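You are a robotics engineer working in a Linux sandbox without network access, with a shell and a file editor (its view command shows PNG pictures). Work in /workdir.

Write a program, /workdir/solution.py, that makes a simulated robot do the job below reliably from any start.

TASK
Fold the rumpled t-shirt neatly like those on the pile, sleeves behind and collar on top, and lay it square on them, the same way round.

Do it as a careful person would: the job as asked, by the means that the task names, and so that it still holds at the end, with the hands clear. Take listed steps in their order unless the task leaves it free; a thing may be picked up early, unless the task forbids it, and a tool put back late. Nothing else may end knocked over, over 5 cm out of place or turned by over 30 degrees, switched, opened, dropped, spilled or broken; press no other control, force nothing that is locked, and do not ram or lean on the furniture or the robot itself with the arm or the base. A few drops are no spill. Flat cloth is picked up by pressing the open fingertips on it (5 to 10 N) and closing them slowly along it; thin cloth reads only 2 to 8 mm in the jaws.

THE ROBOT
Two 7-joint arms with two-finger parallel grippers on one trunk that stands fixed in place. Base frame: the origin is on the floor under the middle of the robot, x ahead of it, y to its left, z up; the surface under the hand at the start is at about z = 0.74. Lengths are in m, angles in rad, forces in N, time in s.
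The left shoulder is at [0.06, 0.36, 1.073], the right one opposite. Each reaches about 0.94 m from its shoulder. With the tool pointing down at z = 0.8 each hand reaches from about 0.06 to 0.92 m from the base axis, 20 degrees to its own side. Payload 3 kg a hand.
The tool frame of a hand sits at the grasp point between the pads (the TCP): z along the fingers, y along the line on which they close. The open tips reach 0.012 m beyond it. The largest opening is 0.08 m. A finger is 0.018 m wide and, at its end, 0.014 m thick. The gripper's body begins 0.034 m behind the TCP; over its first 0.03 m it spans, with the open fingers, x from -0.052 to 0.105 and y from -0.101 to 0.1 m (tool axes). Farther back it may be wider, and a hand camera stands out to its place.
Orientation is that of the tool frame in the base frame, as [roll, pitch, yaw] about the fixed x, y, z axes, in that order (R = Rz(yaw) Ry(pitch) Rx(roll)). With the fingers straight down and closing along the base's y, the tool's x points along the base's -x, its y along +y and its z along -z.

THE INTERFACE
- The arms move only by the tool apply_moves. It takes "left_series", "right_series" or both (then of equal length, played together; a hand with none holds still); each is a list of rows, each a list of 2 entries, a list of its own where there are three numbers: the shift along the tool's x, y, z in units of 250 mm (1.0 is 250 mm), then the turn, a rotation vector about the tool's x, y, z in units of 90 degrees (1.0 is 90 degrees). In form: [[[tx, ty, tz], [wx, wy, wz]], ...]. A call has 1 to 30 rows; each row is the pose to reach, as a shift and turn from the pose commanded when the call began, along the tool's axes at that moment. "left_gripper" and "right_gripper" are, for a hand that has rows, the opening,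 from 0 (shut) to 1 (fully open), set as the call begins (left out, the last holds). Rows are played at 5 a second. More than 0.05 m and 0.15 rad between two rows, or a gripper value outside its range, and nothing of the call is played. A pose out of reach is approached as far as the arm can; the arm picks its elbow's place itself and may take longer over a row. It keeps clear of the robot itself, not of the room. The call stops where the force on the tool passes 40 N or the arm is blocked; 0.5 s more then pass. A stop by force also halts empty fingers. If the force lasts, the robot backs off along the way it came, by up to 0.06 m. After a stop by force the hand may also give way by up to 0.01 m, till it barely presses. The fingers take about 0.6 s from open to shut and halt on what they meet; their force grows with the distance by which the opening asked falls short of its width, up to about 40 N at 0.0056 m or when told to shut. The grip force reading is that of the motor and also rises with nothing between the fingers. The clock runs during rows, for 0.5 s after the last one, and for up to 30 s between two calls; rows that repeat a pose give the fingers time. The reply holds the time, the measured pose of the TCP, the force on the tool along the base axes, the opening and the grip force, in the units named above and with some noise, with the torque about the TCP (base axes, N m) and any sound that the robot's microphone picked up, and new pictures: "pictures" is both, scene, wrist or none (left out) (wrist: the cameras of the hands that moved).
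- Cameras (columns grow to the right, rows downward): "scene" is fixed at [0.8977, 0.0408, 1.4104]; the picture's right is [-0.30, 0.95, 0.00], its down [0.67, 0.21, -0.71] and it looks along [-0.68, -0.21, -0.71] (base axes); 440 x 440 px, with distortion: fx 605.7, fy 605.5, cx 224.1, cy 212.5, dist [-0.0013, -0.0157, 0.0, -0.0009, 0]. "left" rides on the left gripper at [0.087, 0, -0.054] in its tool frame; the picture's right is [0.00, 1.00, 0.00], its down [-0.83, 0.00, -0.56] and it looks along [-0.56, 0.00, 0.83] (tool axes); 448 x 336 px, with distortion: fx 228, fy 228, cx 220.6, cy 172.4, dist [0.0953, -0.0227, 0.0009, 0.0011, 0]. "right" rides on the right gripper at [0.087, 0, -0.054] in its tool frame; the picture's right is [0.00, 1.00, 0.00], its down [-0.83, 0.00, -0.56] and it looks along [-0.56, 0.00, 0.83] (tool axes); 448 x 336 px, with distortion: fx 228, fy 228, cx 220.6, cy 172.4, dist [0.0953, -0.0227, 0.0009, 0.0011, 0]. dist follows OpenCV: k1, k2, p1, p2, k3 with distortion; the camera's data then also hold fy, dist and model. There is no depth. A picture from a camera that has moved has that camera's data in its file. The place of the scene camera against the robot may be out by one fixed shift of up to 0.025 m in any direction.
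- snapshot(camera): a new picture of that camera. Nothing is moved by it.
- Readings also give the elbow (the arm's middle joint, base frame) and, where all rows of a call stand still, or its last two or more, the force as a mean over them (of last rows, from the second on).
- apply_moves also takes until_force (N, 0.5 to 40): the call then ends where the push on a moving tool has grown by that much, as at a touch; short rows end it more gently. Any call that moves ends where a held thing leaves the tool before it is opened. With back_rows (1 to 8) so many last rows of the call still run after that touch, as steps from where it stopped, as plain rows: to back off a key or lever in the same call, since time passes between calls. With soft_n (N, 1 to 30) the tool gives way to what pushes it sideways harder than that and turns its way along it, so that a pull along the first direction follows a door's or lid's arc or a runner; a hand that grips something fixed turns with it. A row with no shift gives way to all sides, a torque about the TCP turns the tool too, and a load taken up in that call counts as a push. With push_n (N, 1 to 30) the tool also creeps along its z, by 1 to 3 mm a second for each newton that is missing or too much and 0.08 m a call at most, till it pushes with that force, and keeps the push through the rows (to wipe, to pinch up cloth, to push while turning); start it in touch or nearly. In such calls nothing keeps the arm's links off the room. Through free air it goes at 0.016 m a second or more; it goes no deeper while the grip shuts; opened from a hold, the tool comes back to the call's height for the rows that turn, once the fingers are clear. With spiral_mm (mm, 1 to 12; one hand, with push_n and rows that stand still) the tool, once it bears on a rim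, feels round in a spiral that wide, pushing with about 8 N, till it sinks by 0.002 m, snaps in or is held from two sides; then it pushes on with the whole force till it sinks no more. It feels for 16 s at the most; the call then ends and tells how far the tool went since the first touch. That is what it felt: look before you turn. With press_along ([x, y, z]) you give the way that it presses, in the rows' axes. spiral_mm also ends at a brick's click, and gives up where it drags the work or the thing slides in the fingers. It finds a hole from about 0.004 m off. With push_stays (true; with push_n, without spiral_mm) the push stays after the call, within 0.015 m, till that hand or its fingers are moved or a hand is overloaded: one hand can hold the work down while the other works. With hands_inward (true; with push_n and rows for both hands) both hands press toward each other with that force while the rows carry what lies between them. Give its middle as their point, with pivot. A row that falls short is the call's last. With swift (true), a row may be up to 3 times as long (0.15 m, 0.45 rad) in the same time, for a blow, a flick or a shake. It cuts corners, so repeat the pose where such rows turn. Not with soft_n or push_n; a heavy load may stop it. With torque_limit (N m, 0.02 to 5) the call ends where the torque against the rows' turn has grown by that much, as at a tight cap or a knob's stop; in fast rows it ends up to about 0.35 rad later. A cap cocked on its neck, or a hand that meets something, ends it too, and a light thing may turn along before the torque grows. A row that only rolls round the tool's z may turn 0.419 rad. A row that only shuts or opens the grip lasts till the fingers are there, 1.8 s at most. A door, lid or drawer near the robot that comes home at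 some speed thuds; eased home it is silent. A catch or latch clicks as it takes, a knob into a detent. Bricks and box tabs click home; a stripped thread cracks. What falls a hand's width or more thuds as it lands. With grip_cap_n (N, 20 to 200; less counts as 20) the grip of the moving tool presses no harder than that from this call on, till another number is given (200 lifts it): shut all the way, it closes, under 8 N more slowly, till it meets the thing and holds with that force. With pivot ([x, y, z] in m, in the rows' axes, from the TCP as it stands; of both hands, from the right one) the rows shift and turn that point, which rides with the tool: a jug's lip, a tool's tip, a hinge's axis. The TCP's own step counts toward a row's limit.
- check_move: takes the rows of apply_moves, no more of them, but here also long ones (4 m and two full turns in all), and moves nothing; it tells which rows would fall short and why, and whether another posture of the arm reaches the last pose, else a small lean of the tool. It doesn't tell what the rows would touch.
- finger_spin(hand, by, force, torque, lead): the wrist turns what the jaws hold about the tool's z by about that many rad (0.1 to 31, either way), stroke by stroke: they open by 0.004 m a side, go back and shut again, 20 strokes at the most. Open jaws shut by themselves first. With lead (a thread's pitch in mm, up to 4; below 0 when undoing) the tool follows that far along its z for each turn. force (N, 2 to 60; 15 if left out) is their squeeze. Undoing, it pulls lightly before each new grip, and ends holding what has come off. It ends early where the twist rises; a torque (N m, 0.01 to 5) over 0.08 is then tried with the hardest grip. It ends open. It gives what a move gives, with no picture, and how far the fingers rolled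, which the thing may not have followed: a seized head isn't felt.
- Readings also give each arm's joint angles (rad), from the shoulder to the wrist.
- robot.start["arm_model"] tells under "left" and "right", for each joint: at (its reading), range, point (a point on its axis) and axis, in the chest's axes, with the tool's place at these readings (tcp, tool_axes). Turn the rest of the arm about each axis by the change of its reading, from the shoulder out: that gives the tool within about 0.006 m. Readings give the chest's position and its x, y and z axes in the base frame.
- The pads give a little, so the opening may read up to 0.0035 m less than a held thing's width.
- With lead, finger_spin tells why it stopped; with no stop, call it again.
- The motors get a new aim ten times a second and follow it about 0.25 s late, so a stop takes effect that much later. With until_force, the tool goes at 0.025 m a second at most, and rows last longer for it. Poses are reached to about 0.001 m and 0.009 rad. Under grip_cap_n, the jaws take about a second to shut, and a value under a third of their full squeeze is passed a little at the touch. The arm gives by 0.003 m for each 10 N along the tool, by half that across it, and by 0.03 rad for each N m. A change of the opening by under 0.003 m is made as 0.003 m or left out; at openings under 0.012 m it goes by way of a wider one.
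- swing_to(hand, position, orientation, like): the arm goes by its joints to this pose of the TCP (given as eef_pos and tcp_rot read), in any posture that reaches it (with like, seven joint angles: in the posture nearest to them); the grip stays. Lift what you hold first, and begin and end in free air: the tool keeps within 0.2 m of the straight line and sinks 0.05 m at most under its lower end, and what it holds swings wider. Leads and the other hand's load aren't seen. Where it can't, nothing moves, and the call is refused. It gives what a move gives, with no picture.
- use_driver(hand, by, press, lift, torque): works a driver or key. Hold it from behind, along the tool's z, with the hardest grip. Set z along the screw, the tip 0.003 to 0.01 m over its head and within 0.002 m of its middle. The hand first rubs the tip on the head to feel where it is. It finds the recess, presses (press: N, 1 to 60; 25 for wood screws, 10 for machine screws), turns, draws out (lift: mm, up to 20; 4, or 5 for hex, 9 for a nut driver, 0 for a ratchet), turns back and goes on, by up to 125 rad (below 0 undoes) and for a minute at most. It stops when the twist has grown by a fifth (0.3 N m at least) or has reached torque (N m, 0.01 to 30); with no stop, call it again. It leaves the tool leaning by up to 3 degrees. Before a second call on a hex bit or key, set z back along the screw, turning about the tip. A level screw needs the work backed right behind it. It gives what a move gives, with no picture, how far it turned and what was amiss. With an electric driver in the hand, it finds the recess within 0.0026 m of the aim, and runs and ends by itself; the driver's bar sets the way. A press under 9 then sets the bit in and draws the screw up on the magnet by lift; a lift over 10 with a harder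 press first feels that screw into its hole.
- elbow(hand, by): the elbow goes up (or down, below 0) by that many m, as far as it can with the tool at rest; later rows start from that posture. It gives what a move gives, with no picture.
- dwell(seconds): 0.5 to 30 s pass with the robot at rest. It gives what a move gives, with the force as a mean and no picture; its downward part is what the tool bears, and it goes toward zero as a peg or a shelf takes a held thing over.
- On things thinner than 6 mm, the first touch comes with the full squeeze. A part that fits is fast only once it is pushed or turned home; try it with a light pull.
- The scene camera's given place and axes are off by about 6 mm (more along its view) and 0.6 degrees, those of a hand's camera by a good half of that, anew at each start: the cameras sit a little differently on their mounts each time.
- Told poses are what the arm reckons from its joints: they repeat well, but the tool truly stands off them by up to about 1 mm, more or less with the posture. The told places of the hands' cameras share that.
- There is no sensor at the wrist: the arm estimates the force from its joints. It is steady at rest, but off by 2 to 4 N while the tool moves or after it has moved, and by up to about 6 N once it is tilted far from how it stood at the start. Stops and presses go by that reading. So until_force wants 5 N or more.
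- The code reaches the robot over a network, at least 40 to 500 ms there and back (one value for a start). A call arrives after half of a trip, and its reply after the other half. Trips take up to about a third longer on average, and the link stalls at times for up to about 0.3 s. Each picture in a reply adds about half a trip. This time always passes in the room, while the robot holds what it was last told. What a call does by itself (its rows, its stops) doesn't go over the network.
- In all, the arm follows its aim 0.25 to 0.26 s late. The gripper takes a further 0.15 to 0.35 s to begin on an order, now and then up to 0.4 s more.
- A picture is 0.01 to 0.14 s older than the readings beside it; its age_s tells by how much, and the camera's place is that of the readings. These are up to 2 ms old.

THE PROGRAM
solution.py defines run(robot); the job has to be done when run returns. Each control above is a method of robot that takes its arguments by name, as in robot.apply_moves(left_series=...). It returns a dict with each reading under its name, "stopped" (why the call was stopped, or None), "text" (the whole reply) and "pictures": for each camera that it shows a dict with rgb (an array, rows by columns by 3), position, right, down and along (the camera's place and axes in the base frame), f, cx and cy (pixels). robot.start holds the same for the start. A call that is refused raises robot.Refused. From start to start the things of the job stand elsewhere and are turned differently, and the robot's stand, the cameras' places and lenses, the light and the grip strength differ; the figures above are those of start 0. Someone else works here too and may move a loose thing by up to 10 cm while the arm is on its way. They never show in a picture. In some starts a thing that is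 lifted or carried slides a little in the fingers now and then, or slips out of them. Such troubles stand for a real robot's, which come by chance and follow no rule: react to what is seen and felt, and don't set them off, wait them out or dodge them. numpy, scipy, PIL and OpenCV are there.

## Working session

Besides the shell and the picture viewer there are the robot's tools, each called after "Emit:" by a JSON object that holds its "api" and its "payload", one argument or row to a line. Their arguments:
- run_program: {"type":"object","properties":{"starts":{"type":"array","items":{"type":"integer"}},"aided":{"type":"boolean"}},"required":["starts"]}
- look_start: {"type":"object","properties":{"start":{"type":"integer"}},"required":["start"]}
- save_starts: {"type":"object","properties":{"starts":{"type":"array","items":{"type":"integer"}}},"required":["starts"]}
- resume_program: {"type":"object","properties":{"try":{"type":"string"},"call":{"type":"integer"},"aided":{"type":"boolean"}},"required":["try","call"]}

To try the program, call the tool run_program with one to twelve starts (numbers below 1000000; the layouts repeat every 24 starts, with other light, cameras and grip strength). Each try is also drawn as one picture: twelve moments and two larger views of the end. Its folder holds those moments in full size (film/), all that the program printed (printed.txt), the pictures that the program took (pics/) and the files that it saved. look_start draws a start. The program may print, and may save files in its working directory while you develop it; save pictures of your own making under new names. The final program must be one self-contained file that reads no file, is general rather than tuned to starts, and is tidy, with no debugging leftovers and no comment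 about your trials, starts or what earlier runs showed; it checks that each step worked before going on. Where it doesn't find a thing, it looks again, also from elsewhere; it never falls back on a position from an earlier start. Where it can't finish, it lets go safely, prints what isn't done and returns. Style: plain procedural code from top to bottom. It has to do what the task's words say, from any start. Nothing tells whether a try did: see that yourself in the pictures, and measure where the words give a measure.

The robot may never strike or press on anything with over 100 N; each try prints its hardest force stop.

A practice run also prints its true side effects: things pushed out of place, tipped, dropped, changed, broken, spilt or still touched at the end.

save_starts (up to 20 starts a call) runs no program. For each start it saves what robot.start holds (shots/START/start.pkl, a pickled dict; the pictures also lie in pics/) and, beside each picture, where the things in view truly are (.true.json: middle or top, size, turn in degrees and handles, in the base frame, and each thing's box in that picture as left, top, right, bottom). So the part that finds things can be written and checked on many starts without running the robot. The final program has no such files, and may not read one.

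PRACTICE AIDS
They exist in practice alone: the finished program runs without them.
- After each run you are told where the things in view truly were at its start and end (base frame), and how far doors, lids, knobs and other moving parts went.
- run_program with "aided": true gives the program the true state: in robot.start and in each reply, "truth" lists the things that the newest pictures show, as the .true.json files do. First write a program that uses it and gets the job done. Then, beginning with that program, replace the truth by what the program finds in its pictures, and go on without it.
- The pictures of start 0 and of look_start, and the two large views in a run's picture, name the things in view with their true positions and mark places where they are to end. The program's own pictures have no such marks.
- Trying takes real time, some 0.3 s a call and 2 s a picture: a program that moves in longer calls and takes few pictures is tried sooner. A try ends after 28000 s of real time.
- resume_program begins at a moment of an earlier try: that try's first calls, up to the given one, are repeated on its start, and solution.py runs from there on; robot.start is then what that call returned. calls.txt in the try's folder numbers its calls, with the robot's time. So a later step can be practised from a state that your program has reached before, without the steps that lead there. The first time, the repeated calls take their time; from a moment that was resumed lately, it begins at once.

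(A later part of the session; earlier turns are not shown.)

View /workdir/tmp/m.png

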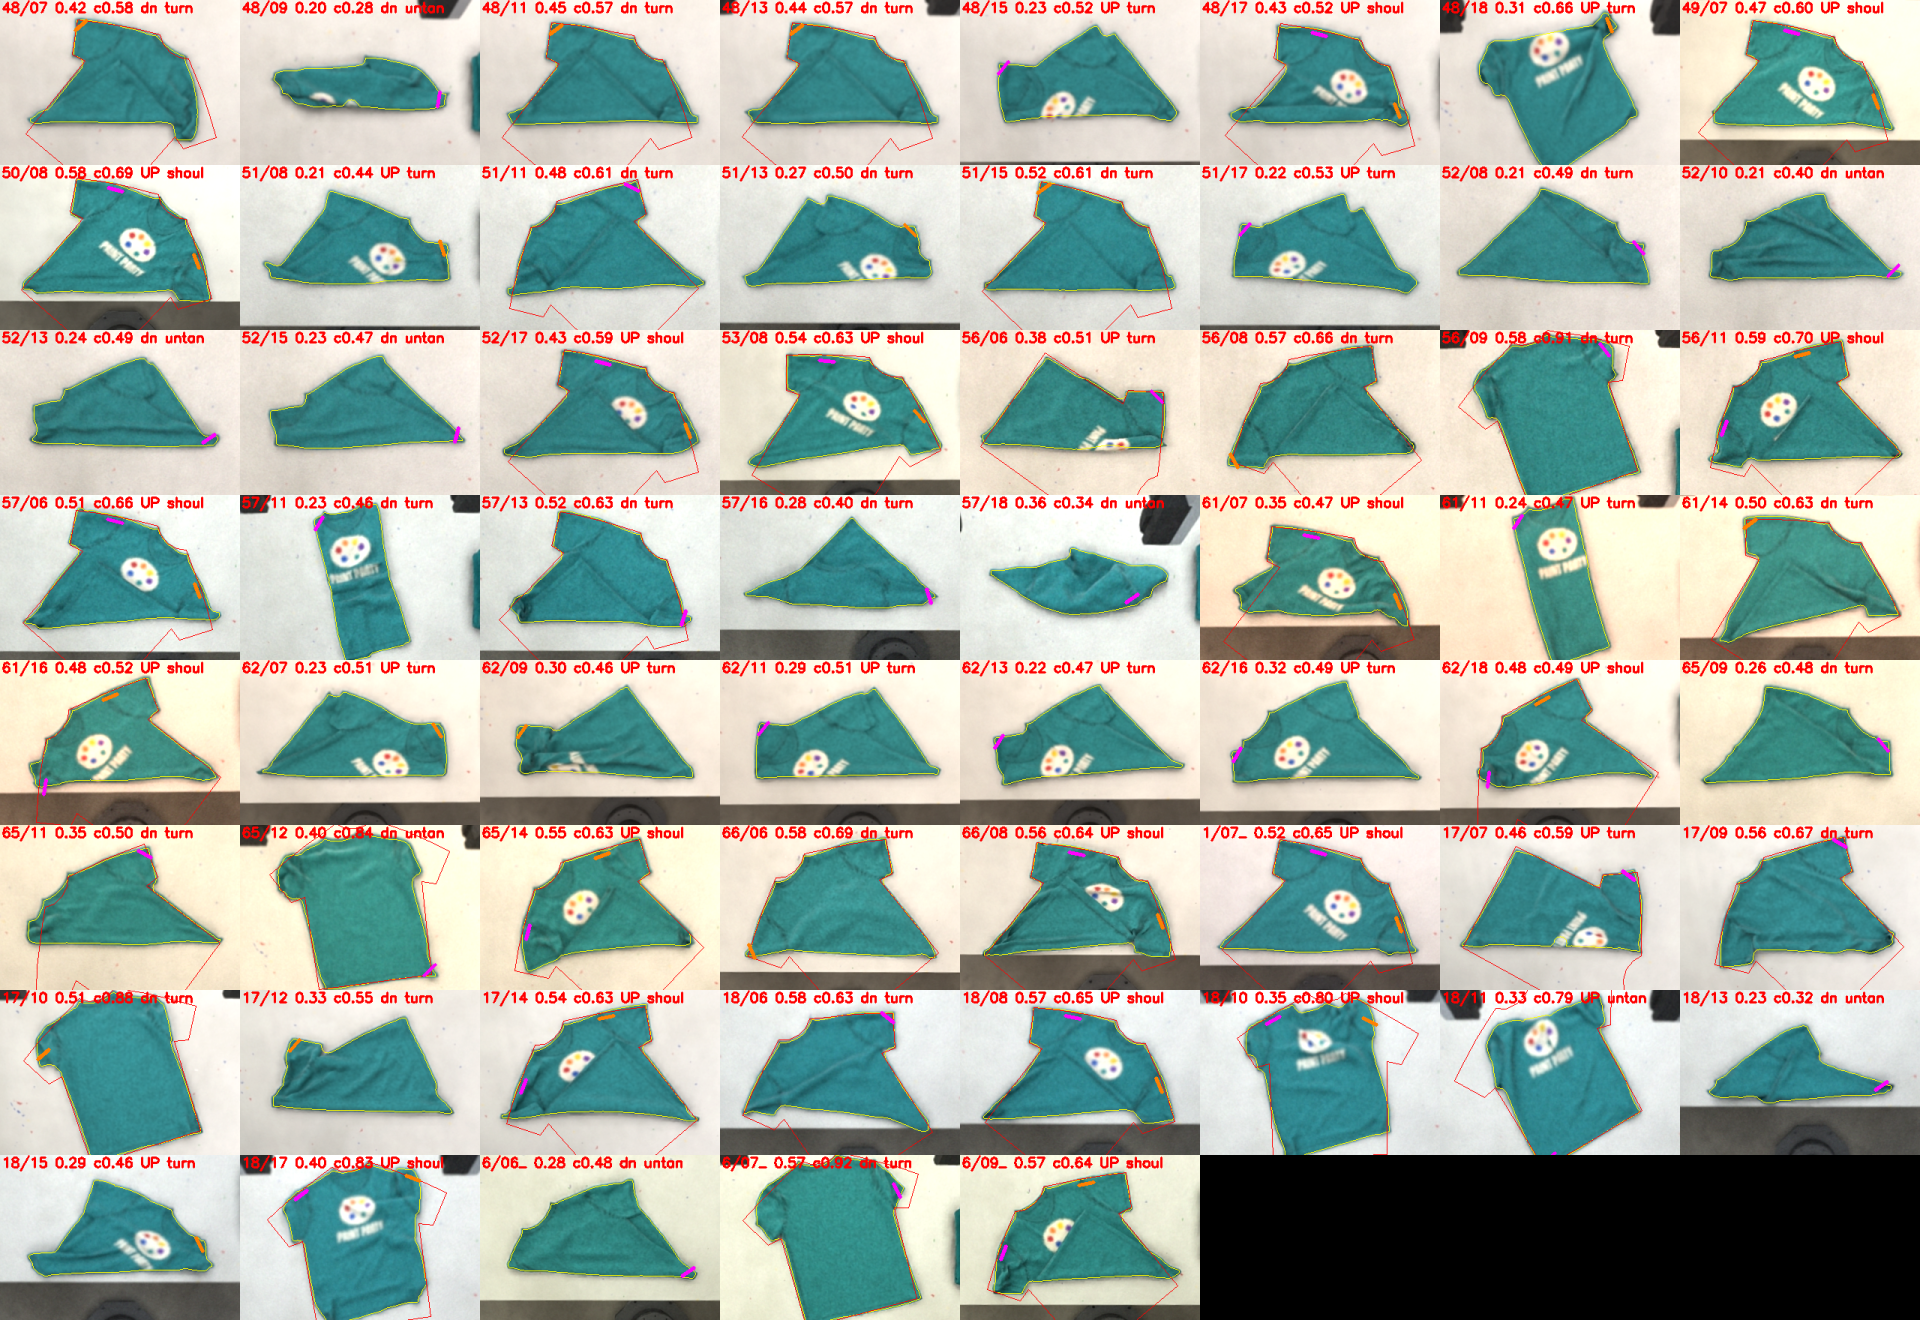

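```bash
cd /workdir; ls; ls dev; wc -l dev/*.py; cat dev/build.py; cat dev/variants.py; cat dev/p9_dev.py
```

```text
dev
dev_024
pics
runs
shots
solution.py
start0
tmp
build.py
e1.py
e2.py
e3.py
endshow.py
exp.sh
expshow.py
fit.py
fitshow.py
kin.py
lib.py
mock.py
mont.py
old_p3.txt
p1_motion.py
p2_vision.py
p3_steps.py
p9_dev.py
planshow.py
seq.sh
show.py
t1.py
t2.py
t3.py
t4.py
t5.py
t6.py
tr.py
variants.py
x_exp.py
x_fin.py
x_pinch.py
x_probe.py
x_swing.py
   11 dev/build.py
   17 dev/e1.py
   23 dev/e2.py
   40 dev/e3.py
   30 dev/endshow.py
   11 dev/expshow.py
   60 dev/fit.py
   20 dev/fitshow.py
   42 dev/kin.py
   12 dev/lib.py
   72 dev/mock.py
   14 dev/mont.py
  234 dev/p1_motion.py
  180 dev/p2_vision.py
  557 dev/p3_steps.py
   31 dev/p9_dev.py
   37 dev/planshow.py
   29 dev/show.py
   14 dev/t1.py
   15 dev/t2.py
   13 dev/t3.py
   18 dev/t4.py
   26 dev/t5.py
   12 dev/t6.py
    6 dev/tr.py
    1 dev/variants.py
   83 dev/x_exp.py
   30 dev/x_fin.py
   44 dev/x_pinch.py
   26 dev/x_probe.py
   15 dev/x_swing.py
 1723 total
import sys, pickle, numpy as np, glob
starts=[int(s) for s in sys.argv[1].split(',')] if len(sys.argv)>1 and sys.argv[1] else []
keys={}
for i,s in enumerate(starts):
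    try: keys[tuple(float(x) for x in np.round(pickle.load(open(f'/workdir/shots/{s%24}/start.pkl','rb'))['left_eef_pos'],2))]=i
    except FileNotFoundError: pass
src=''.join(open(f).read() for f in sorted(glob.glob('/workdir/dev/p[0-9]_*.py')))
src+=f"\nSTART_KEYS = {keys!r}\n"+open('/workdir/dev/variants.py').read()
for x in sys.argv[2:]: src+=open(f'/workdir/dev/{x}.py').read()
open('/workdir/solution.py','w').write(src)
compile(src,'solution.py','exec')
VARIANTS = [dict(line=[0.086, 0.080], drag1=0.02, drag2=0.008, span=0.08, mid=0.05, limit=430, shots=1), dict(line=[0.082, 0.078], drag1=0.02, drag2=0.008, span=0.07, mid=0.06, limit=430, shots=1)]


import time, pickle
V = {}
def log(*a):
    with open("log.txt", "a") as f: print(*a, file=f)
def dev_begin(robot):
    S["t0"] = time.time(); S["n"] = 0; S["calls"] = 0
    k = int(abs(robot.start["left_eef_pos"][0]) * 1e4)
    key = START_KEYS.get(tuple(np.round(robot.start["left_eef_pos"], 2)), k)
    V.update(VARIANTS[key % len(VARIANTS)]); log("variant", V)
def note(rows, i, arrived, options):
    import inspect
    S["calls"] += 1
    r = S["now"]; who = [f.function for f in inspect.stack()[2:6] if f.function not in ("go", "move", "<module>", "run")][:2]
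    s = f"#{S['calls']} {'<'.join(who)} t={r['clock']:.1f}/{time.time()-S['t0']:.0f}"
    for h in rows:
        s += f" | {h[0]} {np.round(measured(h)[:3],3).tolist()} {np.round(measured(h)[3:]).astype(int).tolist()} F{r[h+'_ft_force']} w={r[h+'_width']} g={r[h+'_grasp_force']} j{np.round(r[h+'_joint angles'],1).tolist()}"
    if not arrived and "until_force" not in options:
        s += f" SHORT {r['stopped']} want " + str({h: np.round(p[i:i+30][-1], 3).tolist() for h, p in rows.items()}) + " :: " + r["text"].split("clock")[0][:400].replace("\n", " ") + str([r[h + "_joint angles"] for h in HANDS])
    elif "until_force" in options: s += " touched" if r["stopped"] else " free"
    log(s)
def keep(reply, cam, tag):
    S["n"] += 1; S["calls"] += 1
    name = f"{S['n']:02d}_{tag}_{cam[0]}"
    pic = reply["pictures"][cam]
    pickle.dump({"pic": pic, "truth": reply.get("truth"), "S": {k: v for k, v in S.items() if k not in ("robot", "now")}}, open(name + ".pkl", "wb"))
    log(f"#{S['calls']} pic", name)
def shot(hands, tag):
    if V.get("shots"):
        for h in hands: picture(h, tag)
```

```bash
cd /workdir; cat dev/p1_motion.py
```

```text
import cv2
import numpy as np
from scipy.ndimage import median_filter
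from scipy.spatial.transform import Rotation as Rot

HANDS = ("left", "right")
SIDE = {"left": 1.0, "right": -1.0}
OTHER = {"left": "right", "right": "left"}
DOWN = np.diag([-1.0, 1.0, -1.0])
TIP = 0.012                    # the fingertips reach this far beyond the TCP
S = {}                         # the robot, its newest readings, and what is known of the room


class Trouble(Exception):
    """A step did not work."""


# ---------------------------------------------------------------- arms
# A pose is [x, y, z, yaw, lean about x, lean about y] (m, degrees); all angles 0 is fingers down, camera towards the robot.

def unit(v):
    return np.asarray(v, float) / max(np.linalg.norm(v), 1e-9)


def heading(v):
    return float(np.degrees(np.arctan2(v[1], v[0])))


def along(angle):
    return np.array([np.cos(np.radians(angle)), np.sin(np.radians(angle))])


def wrap(angle):
    return (angle + 180) % 360 - 180


def pose(xy, z, yaw, lean=(0, 0)):
    return np.array([xy[0], xy[1], z, yaw, lean[0], lean[1]], float)


def axes(q):
    return (Rot.from_rotvec([q[4], q[5], 0], degrees=True) * Rot.from_euler("z", q[3], degrees=True)).as_matrix() @ DOWN


def shoulder(hand):
    return np.array([0.06, 0.36 * SIDE[hand], 1.073])


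def easy_yaw(hand, xy):
    """The yaw in the middle of the last joint's range."""
    return heading(np.asarray(xy[:2]) - shoulder(hand)[:2]) - 45 * SIDE[hand]


def stretch_of(hand, q):
    """Distance from shoulder to wrist; the arm manages 0.215 to 0.719 m."""
    z = axes(q)[:, 2]
    c = q[:3] - 0.207 * z - shoulder(hand)
    return np.hypot(c @ z, np.linalg.norm(c - (c @ z) * z) - 0.088)


def lean_of(q):
    return np.linalg.norm(q[4:])


def in_reach(hand, q):
    return 0.245 < stretch_of(hand, q) < 0.695 + 0.0003 * lean_of(q)


def reachable(hand, q, about=None):
    """The pose, leant (about the given axis, if any) no more than the arm needs to get there."""
    out = unit(q[:2] - shoulder(hand)[:2])
    way = np.array([out[1], -out[0]])
    if about is not None:
        way = about * np.sign(about @ way + 1e-9)
    q = q.copy()
    for _ in range(90):
        if in_reach(hand, q) or lean_of(q) > 67:
            break
        q[4:] += way if stretch_of(hand, q) > 0.5 else -way
    return q


def tip_pose(hand, xy, z, yaw, lean=(0, 0), about=None):
    """The pose with the fingertips at that place."""
    easy = easy_yaw(hand, xy)
    q = pose(xy, z, easy + wrap(yaw - easy), lean)
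    for _ in range(2):
        q[:3] = [*xy, z] - TIP * axes(q)[:, 2]
        q = reachable(hand, q, about)
    return q


def measured(hand):
    p = np.array(S["now"][hand + "_eef_pos"], float)
    R = Rot.from_euler("xyz", S["now"][hand + "_tcp_rot"]).as_matrix()
    lean = unit(np.cross([0, 0, -1], R[:, 2])) * np.degrees(np.arccos(np.clip(-R[2, 2], -1, 1)))
    yaw = heading(Rot.from_rotvec(-lean, degrees=True).apply(-R[:, 0]))
    middle = easy_yaw(hand, p)
    return pose(p, p[2], middle + wrap(yaw - middle), lean)


def at(hand):
    return S["aim"][hand].copy()


def raised(q, dz):
    return q + [0, 0, dz, 0, 0, 0]


def backed(q, distance):
    return q - [*(distance * axes(q)[:, 2]), 0, 0, 0]


def turn_between(a, b):
    return Rot.from_matrix(axes(a).T @ axes(b)).as_rotvec()


def play(rows, grip=None, **options):
    """Plays rows of poses, one list for each hand; False if the arms were stopped or fell short."""
    for i in range(0, len(next(iter(rows.values()))), 30):
        call = dict(options)
        for hand, path in rows.items():
            base = at(hand)
            call[hand + "_series"] = [[(axes(base).T @ (q - base)[:3] / 0.25).tolist(),
                                       (turn_between(base, q) / (np.pi / 2)).tolist()] for q in path[i:i + 30]]
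            if grip and hand in grip and i == 0:
                call[hand + "_gripper"] = float(grip[hand])
        S["now"] = S["robot"].apply_moves(**call)
        arrived = not S["now"]["stopped"]
        for hand, path in rows.items():
            want, got = path[i:i + 30][-1], measured(hand)
            miss, twist = np.linalg.norm((want - got)[:3]), np.linalg.norm(turn_between(want, got))
            S["aim"][hand] = want if miss < 0.007 and twist < 0.04 and not S["now"]["stopped"] and "push_n" not in options else got
            arrived &= miss < 0.025 and twist < 0.2
        note(rows, i, arrived, options)  #DEV
        if not arrived:
            return False
    return True


def go(goals, grip=None, step=0.045, wait=0, hold=0, **options):
    """Moves the hands in step through their way points; wait and hold are rows at rest before and after."""
    goals = {hand: np.atleast_2d(g) for hand, g in goals.items()}
    legs = max(len(g) for g in goals.values())
    rows = {hand: [at(hand)] * (wait + 1) for hand in goals}
    for k in range(legs):
        ends = {hand: (rows[hand][-1], g[min(k, len(g) - 1)]) for hand, g in goals.items()}
        ends = {hand: (a, reachable(hand, b)) for hand, (a, b) in ends.items()}
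        n = max(max(np.linalg.norm((b - a)[:3]) / step, np.linalg.norm((b - a)[3:]) / 8.2) for a, b in ends.values())
        for n in range(max(1, int(np.ceil(n))), 400):
            leg = {hand: [a] + [reachable(hand, a + (b - a) * j / n) for j in range(1, n + 1)] for hand, (a, b) in ends.items()}
            if all(np.linalg.norm(turn_between(a, b)) < 0.147 for path in leg.values() for a, b in zip(path, path[1:])):
                break
        for hand in goals:
            rows[hand] += leg[hand][1:]
    return play({hand: path[1:] + path[-1:] * hold for hand, path in rows.items()}, grip, **options)


def move(goals, **options):
    if not go(goals, **options):
        raise Trouble(S["now"]["stopped"] or "an arm fell short")


def through(stages, **options):
    """Moves through stages, each of which has a pose for every moving hand."""
    move({hand: [stage[hand] for stage in stages] for hand in stages[0]}, **options)


def swing(hand, q):
    """Takes an empty hand to the pose by its joints, into the plain posture: elbow up, and no joint wound round."""
    out = np.radians(heading(q[:2] - shoulder(hand)[:2]))
    plain = [-SIDE[hand] * out, 0.3, 0, 2.0, 0, 0.8, SIDE[hand] * np.radians(q[3] - easy_yaw(hand, q)) - np.pi / 4]
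    try:
        S["now"] = S["robot"].swing_to(hand=hand, position=q[:3].tolist(), like=[float(angle) for angle in plain],
                                       orientation=Rot.from_matrix(axes(q)).as_euler("xyz").tolist())
    except S["robot"].Refused as refusal:
        log("REFUSED", hand, np.round(q, 2), str(refusal)[:300])  #DEV
        return go({hand: q})
    S["aim"][hand] = measured(hand)
    note({hand: [q]}, 0, not S["now"]["stopped"], {})  #DEV
    return not S["now"]["stopped"]


def swing_all(goals):
    """Swings the hands one by one; one that is held up tries again after the other."""
    for hand in [hand for hand, q in goals.items() if not swing(hand, reachable(hand, q))]:
        if not swing(hand, reachable(hand, goals[hand])):
            raise Trouble(S["now"]["stopped"] or "an arm fell short")


def drop_elbow(hand):
    """Swings the elbow out to the shoulder's height, which turns the wrist away from the other arm."""
    try:
        S["now"] = S["robot"].elbow(hand=hand, by=float(min(-0.02, shoulder(hand)[2] + 0.02 - S["now"][hand + "_elbow"][2])))
        note({h: [at(h)] for h in HANDS}, 0, not S["now"]["stopped"], {})  #DEV
    except S["robot"].Refused as refusal:
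        print(refusal)


def above_things(hand):
    return raised(at(hand), max(0, S["table"] + 0.16 - at(hand)[2]))


def parking(hand):
    y = 0.42 + S["aside"] if hand == "left" else -0.42
    return pose([0.36, y], S["table"] + 0.40, -45 * SIDE[hand])


def travel(goals):
    """Takes empty hands up, opens them and brings them to those poses."""
    if not go({hand: [above_things(hand), q] for hand, q in goals.items()}, grip={hand: 1 for hand in goals}, hold=1):
        swing_all(goals)


def holds(hand):
    return 0.0008 < S["now"][hand + "_width"] < 0.02


def press(hands):
    """Lets the fingertips creep down till they bear on something."""
    for _ in range(8):
        before = {hand: at(hand)[2] for hand in hands}
        play({hand: [raised(at(hand), -0.001)] * 6 for hand in hands}, push_n=7.5)
        hands = [hand for hand in hands if before[hand] - at(hand)[2] > 0.002
                 and not (at(hand)[2] < S["table"] + TIP + 0.007 and S["now"][hand + "_ft_force"][2] > 5)]
        if not hands:
            return


def height_at(xy, guess):
    """Feels for the surface there."""
    move({"right": [tip_pose("right", xy, guess + up, 0) for up in (0.15, 0.018)]}, grip={"right": 0.4})
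    press(["right"])
    return at("right")[2] - TIP + 0.001
```

```bash
cd /workdir; cat dev/p2_vision.py
```

```text
# ---------------------------------------------------------------- pictures
# Pictures are redrawn as maps of a level plane: up is +x, left is +y.

RES, X0, X1, Y0, Y1 = 0.002, 0.12, 1.16, -0.80, 0.90
MAP = (round((X1 - X0) / RES), round((Y1 - Y0) / RES))


def to_xy(px):
    px = np.asarray(px, float)
    return np.stack([X1 - px[..., 1] * RES, Y1 - px[..., 0] * RES], -1)


def to_px(xy):
    xy = np.asarray(xy, float)
    return np.stack([(Y1 - xy[..., 1]) / RES, (X1 - xy[..., 0]) / RES], -1)


GRID = to_xy(np.stack(np.meshgrid(np.arange(MAP[1]), np.arange(MAP[0])), -1))


def map_of(pic, z):
    d = np.dstack([GRID, np.full(MAP, z)]) - pic["position"]
    depth = np.maximum(d @ pic["along"], 1e-6)
    x, y = d @ pic["right"] / depth, d @ pic["down"] / depth
    k1, k2, p1, p2, k3 = pic["dist"]
    r2 = np.minimum(x * x + y * y, 3.0)
    gain = 1 + k1 * r2 + k2 * r2 ** 2 + k3 * r2 ** 3
    u = (x * gain + 2 * p1 * x * y + p2 * (r2 + 2 * x * x)) * pic["f"] + pic["cx"]
    v = (y * gain + 2 * p2 * x * y + p1 * (r2 + 2 * y * y)) * pic["fy"] + pic["cy"]
    u[r2 > 2.2] = -10
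    return cv2.remap(pic["rgb"], u.astype(np.float32), v.astype(np.float32), cv2.INTER_LINEAR)


def raster(outline):
    return cv2.fillPoly(np.zeros(MAP, np.uint8), [np.round(to_px(outline) * 8).astype(np.int32)], 1, shift=3) > 0


def area_of(outline):
    return cv2.contourArea(outline.astype(np.float32))


def dyed(rgb):
    """Where the picture has the shirts' colour."""
    f = cv2.GaussianBlur(rgb.astype(np.float32), (0, 0), 0.8)
    return (f[..., 1] + f[..., 2] - 2 * f[..., 0]) / (f.sum(-1) + 15) > 0.24


def grown(mask, radius):
    return cv2.distanceTransform((~mask).astype(np.uint8), cv2.DIST_L2, 5) * RES <= radius


def shrunk(mask, radius):
    return ~grown(~mask, radius)


def outlines(rgb, mask):
    """The outlines of the dyed patches, largest first; bays where the print runs over an edge are bridged."""
    mask = shrunk(grown(cv2.morphologyEx(mask.astype(np.uint8), cv2.MORPH_OPEN, np.ones((3, 3))) > 0, 0.016), 0.016)
    f = cv2.GaussianBlur(rgb.astype(np.float32), (0, 0), 0.8)
    hue = f / (f.sum(-1, keepdims=True) + 15)
    bare = np.median(hue[grown(mask, 0.05) & ~mask], axis=0) if mask.any() else 0
    inked = (abs(hue - bare).sum(-1) > 0.1) & ~grown(mask, 0.005)
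    count, bays = cv2.connectedComponents((shrunk(grown(mask, 0.15), 0.15) & ~grown(mask, 0.002)).astype(np.uint8))
    for bay in np.flatnonzero(np.bincount(bays[inked], minlength=count)[1:] > 20) + 1:
        mask |= raster(cv2.convexHull(GRID[grown(bays == bay, 0.003)].astype(np.float32))[:, 0])
    found = [to_xy(c[:, 0]) for c in cv2.findContours(mask.astype(np.uint8), cv2.RETR_EXTERNAL, cv2.CHAIN_APPROX_NONE)[0]]
    return sorted((c for c in found if area_of(c) > 0.006), key=area_of, reverse=True)


def view_pose(xy, height, slant):
    """The pose from which a hand's camera, at that height and slanting forward so far, has xy in its middle."""
    q = pose([0, 0], 0, 0, (0, 34 - slant))
    q[:3] = np.array([xy[0] - height * np.tan(np.radians(slant)), xy[1], S["table"] + height]) - axes(q) @ [0.087, 0, -0.054]
    return q


def picture(hand, tag=""):
    reply = S["robot"].snapshot(camera=hand)
    keep(reply, hand, tag)  #DEV
    return reply["pictures"][hand]


# ---------------------------------------------------------------- the shirt's pattern
# (u, v) are across the shirt from its middle, and down it from the tips of the collar.

HALF = np.array([[0, 0.018], [0.028, 0.014], [0.05, 0.0], [0.092, 0.022], [0.135, 0.045], [0.19, 0.078],
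                 [0.242, 0.112], [0.194, 0.192], [0.157, 0.183], [0.152, 0.432], [0, 0.432]])
PATTERN = np.vstack([HALF, HALF[-2:0:-1] * [-1, 1]])
LENGTH = HALF[-1, 1]
FOLDED = 0.53 * LENGTH         # from the collar to the fold across


def resample(outline, step=0.005):
    """Evenly spaced points of a closed outline, and their outward normals."""
    q = np.vstack([outline, outline[:1]])
    s = np.r_[0, np.cumsum(np.linalg.norm(np.diff(q, axis=0), axis=1))]
    t = np.arange(0, s[-1] - step / 2, step)
    p = np.column_stack([np.interp(t, s, q[:, 0]), np.interp(t, s, q[:, 1])])
    d = np.roll(p, -2, 0) - np.roll(p, 2, 0)
    n = np.column_stack([d[:, 1], -d[:, 0]]) / np.maximum(np.linalg.norm(d, axis=1, keepdims=True), 1e-9)
    return p, n * np.sign(np.sum(q[:-1, 0] * q[1:, 1] - q[1:, 0] * q[:-1, 1]))


EDGE, NORMAL = resample(PATTERN)


def rot2(angle):
    c, s = along(angle)
    return np.array([[c, -s], [s, c]])


def place(frame, uv):
    """Pattern to base; a frame is [x, y of the collar, heading in which the collar points]; +u is then to the left."""
    return np.asarray(uv, float) @ rot2(frame[2] + 90).T + frame[:2]


def unplace(frame, xy):
    return (np.asarray(xy, float) - frame[:2]) @ rot2(frame[2] + 90)


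def match(frame, edge, normal, points, normals):
    P, N = place(frame, edge), normal @ rot2(frame[2] + 90).T
    D = np.linalg.norm(P[:, None] - points[None], axis=2) + 0.05 * (N @ normals.T < 0.75)
    return P, N, points[D.argmin(1)], D.min(1)


def refine(frame, edge, normal, points, normals):
    frame = np.array(frame, float)
    for scale in (0.02, 0.015, 0.01, 0.01, 0.007, 0.007):
        P, N, Q, d = match(frame, edge, normal, points, normals)
        w = np.exp(-0.5 * (d / scale) ** 2) + 1e-9
        c = w @ P / w.sum()
        A = np.column_stack([N, N[:, 1] * (P - c)[:, 0] - N[:, 0] * (P - c)[:, 1]])
        x = np.linalg.solve((A.T * w) @ A + np.diag([0.3, 0.3, 0.003]), (A.T * w) @ np.sum((Q - P) * N, 1))
        frame[:2] = rot2(np.degrees(x[2])) @ (frame[:2] - c) + c + x[:2]
        frame[2] = wrap(frame[2] + np.degrees(x[2]))
    return frame


def fit_pattern(outline):
    """Lays the flat pattern where it explains most of the outline."""
    points, normals = resample(outline)
    weight = np.where(EDGE[:, 1] < 0.2, 1.0, 0.6)
    cloth, middle, seeds, best = raster(outline), outline.mean(0), [], None
    for angle in range(0, 360, 6):
        R = rot2(angle + 90)
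        i, j = np.nonzero(NORMAL @ R.T @ normals.T > 0.97)
        t = points[j] - (EDGE[i] - [0, 0.2]) @ R.T - middle
        votes = cv2.GaussianBlur(np.histogram2d(t[:, 0], t[:, 1], 75, [[-0.3, 0.3]] * 2, weights=weight[i])[0], (0, 0), 1.0)
        peak = (np.array(np.unravel_index(votes.argmax(), votes.shape)) + 0.5) * 0.008 - 0.3
        seeds.append((votes.max(), [*(middle + peak - R @ [0, 0.2]), angle]))
    for _, frame in sorted(seeds, reverse=True)[:16]:
        frame = refine(frame, EDGE, NORMAL, points, normals)
        off = match(frame, EDGE, NORMAL, points, normals)[3]
        flat = raster(place(frame, PATTERN))
        outside = (cloth & ~flat).sum() / cloth.sum()
        score = weight @ np.exp(-0.5 * (off / 0.008) ** 2) / weight.sum() - 0.5 * outside
        if best is None or score > best["score"]:
            best = dict(frame=frame, score=score, outside=outside, cover=(cloth & flat).sum() / flat.sum())
    return dict(best, sure=best["cover"] > 0.44 and best["score"] > (0.27 if best["cover"] > 0.7 else 0.33))


def crossing(uv, axis, value):
    """The least and the greatest other coordinate at which an outline passes that u (axis 0) or v (axis 1)."""
    on = uv[abs(uv[:, axis] - value) < 0.004, 1 - axis]
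    if not len(on):
        raise Trouble("the shirt is out of shape")
    return np.array([on.min(), on.max()])


def neck_of(outline, frame):
    """The middle between the collar's tips, and how far the outline there strays from the pattern."""
    points, normals = resample(outline)
    uv = unplace(frame, points)
    collar = (abs(EDGE[:, 0]) < 0.08) & (EDGE[:, 1] < 0.1)
    top = uv[abs(uv[:, 0]) < 0.07, 1].min()
    found = [refine([*place(frame, [u, top]), frame[2]], EDGE[collar], NORMAL[collar], points, normals) for u in (-0.02, 0, 0.02)]
    misfit = [match(f, EDGE[collar], NORMAL[collar], points, normals)[3].mean() for f in found]
    return found[np.argmin(misfit)][:2], min(misfit)
```

```bash
cd /workdir; sed -n 1,330p dev/p3_steps.py
```

```text
# ---------------------------------------------------------------- looking round

SLANT = 16                     # the shirt is laid out with its collar this far to the left, so that the left arm passes the right hand


def pile_shape(pic, z):
    """Middle, collar heading, width and length of the pile's outline at that height, and the middle of its print."""
    top = map_of(pic, z)
    mask = dyed(top)
    found = [c for c in outlines(top, mask) if "pile" not in S or np.linalg.norm(c.mean(0) - S["pile"]["middle"]) < 0.2]
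    prints = [cv2.erode(raster(c).astype(np.uint8), np.ones((7, 7))).astype(bool) & ~mask for c in found]
    if not found or max(p.sum() for p in prints) < 200:
        raise Trouble("the pile is not in view")
    best = int(np.argmax([p.sum() for p in prints]))
    printed = GRID[prints[best]].mean(0)
    middle, size, angle = cv2.minAreaRect(found[best].astype(np.float32))
    angle += 90 * (size[1] > size[0])
    angle += 180 * (along(angle) @ (printed - middle) > 0)
    return dict(middle=np.array(middle), angle=wrap(angle), width=min(size), length=max(size), printed=printed,
                print_area=prints[best].sum() * RES ** 2, outline=found[best])


def view_pile(tag=""):
    travel({"left": parking("left"), "right": view_pose(S["pile"]["middle"], 0.45, 4)})
    return picture("right", tag)


def measure_pile(pic):
    top = S["pile"]["top"]
    S["pile"] = dict(pile_shape(pic, top - 0.008), top=top)
    S["pile"]["printed"], S["pile"]["print_area"] = (pile_shape(pic, top)[key] for key in ("printed", "print_area"))
    log("pile", {k: np.round(v, 4).tolist() for k, v in S["pile"].items() if k != "outline"})  #DEV


def survey():
    """Finds the table's height and near edge, the pile, and a place to work."""
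    for xy in ([0.58, -0.15], [0.6, -0.45], [0.7, 0.0]):
        travel({"left": parking("left"), "right": view_pose(xy, 0.56, 14)})
        first = picture("right", "survey")
        try:
            middle = pile_shape(first, S["table"] + 0.05)["middle"]
            break
        except Trouble:
            continue
    else:
        raise Trouble("the pile was not found")
    top = map_of(first, S["table"])
    grey = cv2.GaussianBlur(top.astype(np.float32).mean(-1), (0, 0), 1.5)
    col, row = to_px(middle + [0, 0.2]).astype(int)
    strip = np.median(grey[row:, col - 40:col + 40], axis=1)
    S["near"] = X1 - (row + np.argmax(strip < 0.6 * np.median(strip[:60]))) * RES
    room = cv2.distanceTransform((~dyed(top)).astype(np.uint8), cv2.DIST_L2, 5) * RES
    bare = GRID[(room > 0.13) & (GRID[..., 0] > max(0.34, S["near"] + 0.04)) & (GRID[..., 1] > middle[1])]
    spot = bare[np.argmin(np.linalg.norm(bare - middle - [-0.15, 0.25], axis=1))]
    S["table"] = height_at(spot, S["table"])
    S["pile"] = dict(middle=middle)
    second = view_pile("pile")
    seen = [pile_shape(pic, S["table"])["printed"] for pic in (first, second)]
    a, b = [(pic["position"][:2] - s) / (pic["position"][2] - S["table"]) for pic, s in zip((first, second), seen)]
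    height = (seen[1] - seen[0]) @ (a - b) / ((a - b) @ (a - b))
    S["pile"]["top"] = height_at(pile_shape(second, S["table"] + height)["middle"], S["table"] + height + 0.005)
    measure_pile(second)
    S["aside"] = max(0.02, pile_side() + 0.25)
    S["bench"] = np.array([*([max(S["near"] + 0.04, 0.365), S["aside"]] + LENGTH * along(SLANT)), SLANT])
    S["shirt"] = place(S["bench"], [0, 0.24])
    log("table", S["table"], "near", S["near"], "bench", S["bench"])  #DEV


def pile_frame():
    pile = S["pile"]
    return np.array([*(pile["middle"] + along(pile["angle"]) * (FOLDED - pile["length"] / 2)), pile["angle"]])


def pile_box(margin):
    w, l = S["pile"]["width"] / 2 + margin, FOLDED + margin
    return place(pile_frame(), [[-w, -margin], [w, -margin], [w, l], [-w, l]])


def pile_side():
    """The y of the pile's left side."""
    return pile_box(0.0)[:, 1].max()


def look(hand, xy, tag="", also=None):
    """The shirt on the table: its outline, where its print shows, and whether the picture cuts it off."""
    travel({**(also or {}), hand: view_pose(xy, 0.56, 14)})
    pic = picture(hand, tag)
    eye, box = pic["position"], pile_box(0.016)
    shadow = eye[:2] + (box - eye[:2]) * (eye[2] - S["table"]) / (eye[2] - S["pile"]["top"])
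    top = map_of(pic, S["table"] + 0.004)
    mask = dyed(top) & ~raster(cv2.convexHull(np.vstack([box, shadow]).astype(np.float32))[:, 0])
    found = outlines(top, mask)
    if not found:
        raise Trouble("the shirt is not in view")
    cloth = raster(found[0]).astype(np.uint8)
    bright = top.sum(-1) > np.median(top[cloth > 0].sum(-1))
    return dict(outline=found[0], printed=(cv2.erode(cloth, np.ones((7, 7))) > 0) & ~mask & bright,
                cut=(top.sum(-1)[cv2.dilate(cloth, np.ones((7, 7))) > 0] == 0).sum() > 20)


def find_shirt(tag=""):
    """Looks for the shirt with both hands free, from several places if need be."""
    xy = S["shirt"]
    for shift in ([0.15, 0.3], [0.15, -0.4], [-0.1, 0.2], [0, 0]):
        hand = "left" if xy[1] > -0.15 else "right"
        try:
            view = look(hand, xy, tag, {OTHER[hand]: parking(OTHER[hand])})
        except Trouble:
            xy = place(S["bench"], [0, 0.24]) + shift
            continue
        xy = S["shirt"] = np.clip(view["outline"].mean(0), [0.45, -0.5], [0.85, 0.6])
        if not view["cut"]:
            return view
    raise Trouble("the shirt was not found")


# ---------------------------------------------------------------- taking hold

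def body(q, margin=0.0):
    """The corners of the gripper body's underside."""
    x0, x1, y = -0.052 - margin, 0.105 + margin, 0.101 + margin
    return np.array([[x0, -y, -0.034], [x1, -y, -0.034], [x1, y, -0.034], [x0, y, -0.034]]) @ axes(q).T + q[:3]


def overlap(a, b):
    return cv2.intersectConvexConvex(a[:, :2].astype(np.float32), b[:, :2].astype(np.float32))[0] > 1e-6


def flat_pose(hand, xy, yaw):
    """A pose with both fingertips on the table."""
    return tip_pose(hand, xy, S["table"], yaw, about=along(yaw + 90))


def grasps(hand, xy, closing, turn=0.0):
    """Free poses at xy with their bodies; the best close nearest to that heading and leave the wrist room for the turn."""
    options = []
    for off in range(-180, 180, 10):
        q = flat_pose(hand, xy, closing + 90 + off)
        strain = max(abs(q[3] - easy_yaw(hand, xy)), abs(q[3] + turn - easy_yaw(hand, xy)))
        room = body(q, 0.008)
        if (in_reach(hand, q) and abs(q[3] - easy_yaw(hand, xy)) < 150 and body(q)[:, 2].min() > S["table"] + 0.008
                and not overlap(room, pile_box(0.0))):
            options.append((min(abs(off), 180 - abs(off)) ** 2 / 30 + 0.8 * lean_of(q) + 0.1 * strain + 10 * max(0, strain - 135), q, room))
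    return options


def cheapest(options):
    return min(options, key=lambda option: option[0])[1] if options else None


def grasp_pose(hand, xy, closing, avoid=None):
    return cheapest([o for o in grasps(hand, xy, closing) if avoid is None or not overlap(o[2], body(avoid, 0.008))])


def grasp_pair(left, right, turn):
    lefts, rights = grasps("left", *left, turn), grasps("right", *right, turn)
    return cheapest([(a[0] + b[0], {"left": a[1], "right": b[1]}) for a in lefts for b in rights if not overlap(a[2], b[2])])


def shut(hands):
    """Closes the pressed fingertips along the cloth; those that stand on the bare table would jam, and are eased off it."""
    on_cloth = [hand for hand in hands if at(hand)[2] > S["table"] + TIP + 0.0012]
    if on_cloth:
        play({hand: [at(hand)] * 2 for hand in on_cloth}, {hand: 0 for hand in on_cloth}, push_n=7)
    if on_cloth != hands or S["now"]["stopped"] or min(S["now"][hand + "_grasp_force"] for hand in hands) < 5:
        for ease in (0.0026, 0.0012, 0.0012):
            if play({hand: [raised(at(hand), 0.0012 if hand in on_cloth else ease)] * 6 for hand in hands}, {hand: 0 for hand in hands}):
                break


def pinch(poses, opening=0.04, clear=0.014):
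    """Presses the open fingertips on the cloth and closes them along it."""
    hands = sorted(poses, key=lambda hand: SIDE[hand] * at(hand)[1])
    swing_all({hand: raised(poses[hand], 0.2) for hand in hands})
    if len(hands) == 2 and np.linalg.norm((poses["left"] - poses["right"])[:2]) < 0.15:
        through([{hand: raised(poses[hand], 0.09) for hand in hands}])
        drop_elbow("right")
    for _ in range(2):
        through([{hand: raised(backed(poses[hand], clear), up) for hand in hands} for up in (0.035, 0)],
                grip={hand: opening / 0.08 for hand in hands})
        press(hands)
        shut(hands)
        hands = [hand for hand in hands if not holds(hand)]
        if not hands:
            return
    raise Trouble("the fingers caught no cloth")


def let_go(hands, opening=0.04):
    move({hand: raised(at(hand), 0.10) for hand in hands}, grip={hand: opening / 0.08 for hand in hands}, wait=5)


def tip_of(outline, way, inset=0.015):
    """A spot just inside the outline's farthest point that way, and the heading across that tip."""
    p = outline[np.argmax(outline @ way)]
    inward = unit(unit(outline[np.linalg.norm(outline - p, axis=1) < 0.04].mean(0) - p) - way)
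    return p + inset * inward, heading(inward) + 90


# ---------------------------------------------------------------- opening the shirt out

def draw_out(hand):
    """Lifts the held shirt clear and lays it out in a line towards the hand's own side."""
    s, z = SIDE[hand], S["table"]
    x, y, yaw = max(0.5, S["near"] + 0.24), max(0.0, pile_side() + 0.33), -70 * s
    move({hand: [raised(at(hand), 0.15), pose([x, y - 0.08 * s], z + 0.56, yaw), pose([x, y - 0.15 * s], z + 0.50, yaw),
                 pose([x, y + 0.24 * s], z + 0.06, yaw)], OTHER[hand]: [above_things(OTHER[hand]), parking(OTHER[hand])]})


def lay(end, way, depth, widest):
    """Lifts the shirt by both hands, draws it taut and lays it down trailing, with the hands going that way to end."""
    left, right = at("left"), at("right")
    middle, span = (left + right)[:2] / 2, np.linalg.norm((left - right)[:2])
    angle, final = 90 + wrap(heading(left - right) - 90), 90 + wrap(2 * way) / 2
    yaws = {hand: at(hand)[3] - angle for hand in HANDS}

    def pair(centre, up, angle, span):
        poses = {}
        for hand in HANDS:
            xy = centre + SIDE[hand] * along(angle) * span / 2
            easy = easy_yaw(hand, xy)
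            poses[hand] = tip_pose(hand, xy, S["table"] + up, np.clip(yaws[hand] + angle, easy - 135, easy + 135))
        return poses

    for back in np.arange(depth + 0.05, 0.2, -0.01):
        start = end - back * along(way)
        if all(in_reach(hand, q) and lean_of(q) < 50 for hand, q in pair(start, depth + 0.04, final, max(span, widest)).items()):
            break
    through([pair(middle + (start - middle) * t, 0.12 + (depth - 0.08) * min(1, 1.5 * t), angle + (final - angle) * t, span)
             for t in (0, 1 / 3, 2 / 3, 1)])
    if widest > span + 0.005:
        firm = all(S["now"][hand + "_grasp_force"] > 10 for hand in HANDS)
        go(pair(start, depth + 0.04, final, widest if firm else max(span, 0.9 * widest)), step=0.005, until_force=5)
        tips = [at(hand)[:3] + TIP * axes(at(hand))[:, 2] for hand in HANDS]
        span = max(span, np.linalg.norm(tips[0] - tips[1]) - 0.008)
    log("span", round(span, 3), "back", round(back, 2))  #DEV
    if not all(holds(hand) for hand in HANDS):
        raise Trouble("the shirt slipped")
    through([pair(end - along(way) * b, up, final, span) for b, up in ((back - 0.02, depth), (0.06, 0.05), (0, 0.015))])
    let_go(HANDS)
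    S["shirt"] = end - along(way) * (0.45 * depth)


def untangle(hand, grasp, enough):
    """Takes the shirt by its farthest tip, hand over hand, till the hands are far enough apart on it; lays it out so."""
    travel({OTHER[hand]: parking(OTHER[hand])})
    pinch({hand: grasp}, 0.045, 0.018)
    for count in range(7):
        draw_out(hand)
        if not holds(hand):
            raise Trouble("the shirt slipped")
        held, other = at(hand)[:2], OTHER[hand]
        outline = look(other, held - [0, 0.39 * SIDE[hand]], "line")["outline"]
        far = outline[np.argmax(np.linalg.norm(outline - held, axis=1))]
        log("length", round(np.linalg.norm(far - held), 3))  #DEV
        grasp = grasp_pose(other, *tip_of(outline, unit(far - held)), avoid=at(hand))
        if grasp is None:
            raise Trouble("the other hand cannot get at the shirt")
        pinch({other: grasp}, 0.045)
        if np.linalg.norm(far - held) > (enough if count < 4 else 0.39) or count == 6:
            break
        let_go([hand])
        hand = other
    lay(np.array([max(0.42, S["near"] + 0.06), max(0.0, pile_side() + 0.36)]), 180, 0.32, 0.55)


def shows_print(view, fit):
    chest = raster(place(fit["frame"], [[-0.07, 0.06], [0.07, 0.06], [0.07, 0.2], [-0.07, 0.2]])) & raster(view["outline"])
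    return (view["printed"] & chest).sum() > 0.1 * chest.sum() + 20


def corner_spots(outline, frame):
    """Where to pinch, and along which heading, at those corners that the outline shows; by name and side of the pattern."""
    spots = {}
    for side, s in SIDE.items():
        uv = unplace(frame, outline) * [s, 1]
        gap = np.linalg.norm(uv - HALF[9], axis=1)
        if gap.min() < 0.08:
            near = uv[gap < gap.min() + 0.05]
            spots["hem", side] = place(frame, (near[np.argmax(near.sum(1))] - [0.027, 0.015]) * [s, 1]), frame[2] - s * 90
        gap = np.linalg.norm(uv - [0.15, 0.054], axis=1)
        if gap.min() < 0.05:
            spots["shoulders", side] = place(frame, (uv[np.argmin(gap)] - [0.007, -0.013]) * [s, 1]), frame[2] - s * 62
    return spots


def cuffs(view, fit, face_up, done):
    """The cuffs that can be made out, the plainest first, each with the hand of its own side."""
    outline = view["outline"]
    if fit["sure"]:
        tips = {side: tip_of(outline, along(fit["frame"][2] + 75 * s), 0.018) for side, s in SIDE.items()}
        gaps = {side: np.linalg.norm(tips[side][0] - place(fit["frame"], HALF[6] * [s, 1])) for side, s in SIDE.items()}
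        return [(side if face_up else OTHER[side], tips[side]) for side in sorted(HANDS, key=gaps.get) if gaps[side] < 0.09]
    if fit["cover"] < 0.38 or done[-1:] not in (["untangle"], ["turn"]):
        return []
    # Laid down by a hem corner and a shoulder, the shirt has one blunt end, whose far corner is a cuff.
    side = max(HANDS, key=lambda side: np.ptp(outline[SIDE[side] * outline[:, 1] > max(SIDE[side] * outline[:, 1]) - 0.06, 0]))
    face_up = view["printed"].sum() * RES ** 2 > 0.3 * S["pile"]["print_area"]
    return [(side if face_up else OTHER[side], tip_of(outline, along(56 * SIDE[side]), 0.015))]


def spread(view, fit, face_up, done):
    """One step towards a shirt that lies flat and face up on the bench; done lists the earlier steps."""
    outline, spots = view["outline"], corner_spots(view["outline"], fit["frame"])
    lays = {"shoulders": (place(S["bench"], [0, 0.07]), SLANT, 0.40, 0.31)}
    if S["bench"][0] < 0.845:                      # farther out, the arms are too short to lay it by the hem
        lays["hem"] = (place(S["bench"], [0, LENGTH - 0.015]), SLANT + 180, 0.42, 0.26)
    stuck = len(done) > 4 and not {"untangle", "turn", "fold"} & set(done[-4:])
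    for name in sorted(lays, key=lambda name: name in done[-1:]) if fit["sure"] and face_up and not stuck else ():
        left, right = spots.get((name, "left")), spots.get((name, "right"))
        if not left or not right or np.linalg.norm(left[0] - right[0]) < 0.2 or abs(wrap(heading(left[0] - right[0]) - 90)) > 75:
            continue
        poses = grasp_pair(left, right, wrap(90 + SLANT - heading(left[0] - right[0])))
        if poses:
            done.append(name)
            log("==", name)  #DEV
            pinch(poses)
            return lay(*lays[name])
    # Held by a cuff in the hand of its own side, and by the far hem corner in the other, the shirt comes to lie face up.
    starts = [("turn", *cuff) for cuff in cuffs(view, fit, face_up, done) if done[-3:] != ["turn"] * 3]
    for count in done.count("untangle") + np.arange(8):
        starts += [("untangle", hand, tip_of(outline, along(73 + 135 * count), 0.02)) for hand in (HANDS if count % 2 else HANDS[::-1])]
    for name, hand, spot in starts:
        grasp = grasp_pose(hand, *spot)
        if grasp is not None:
            done.append(name)
            log("==", name, hand)  #DEV
            return untangle(hand, grasp, 0.38 if name == "turn" else 0.425)
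```

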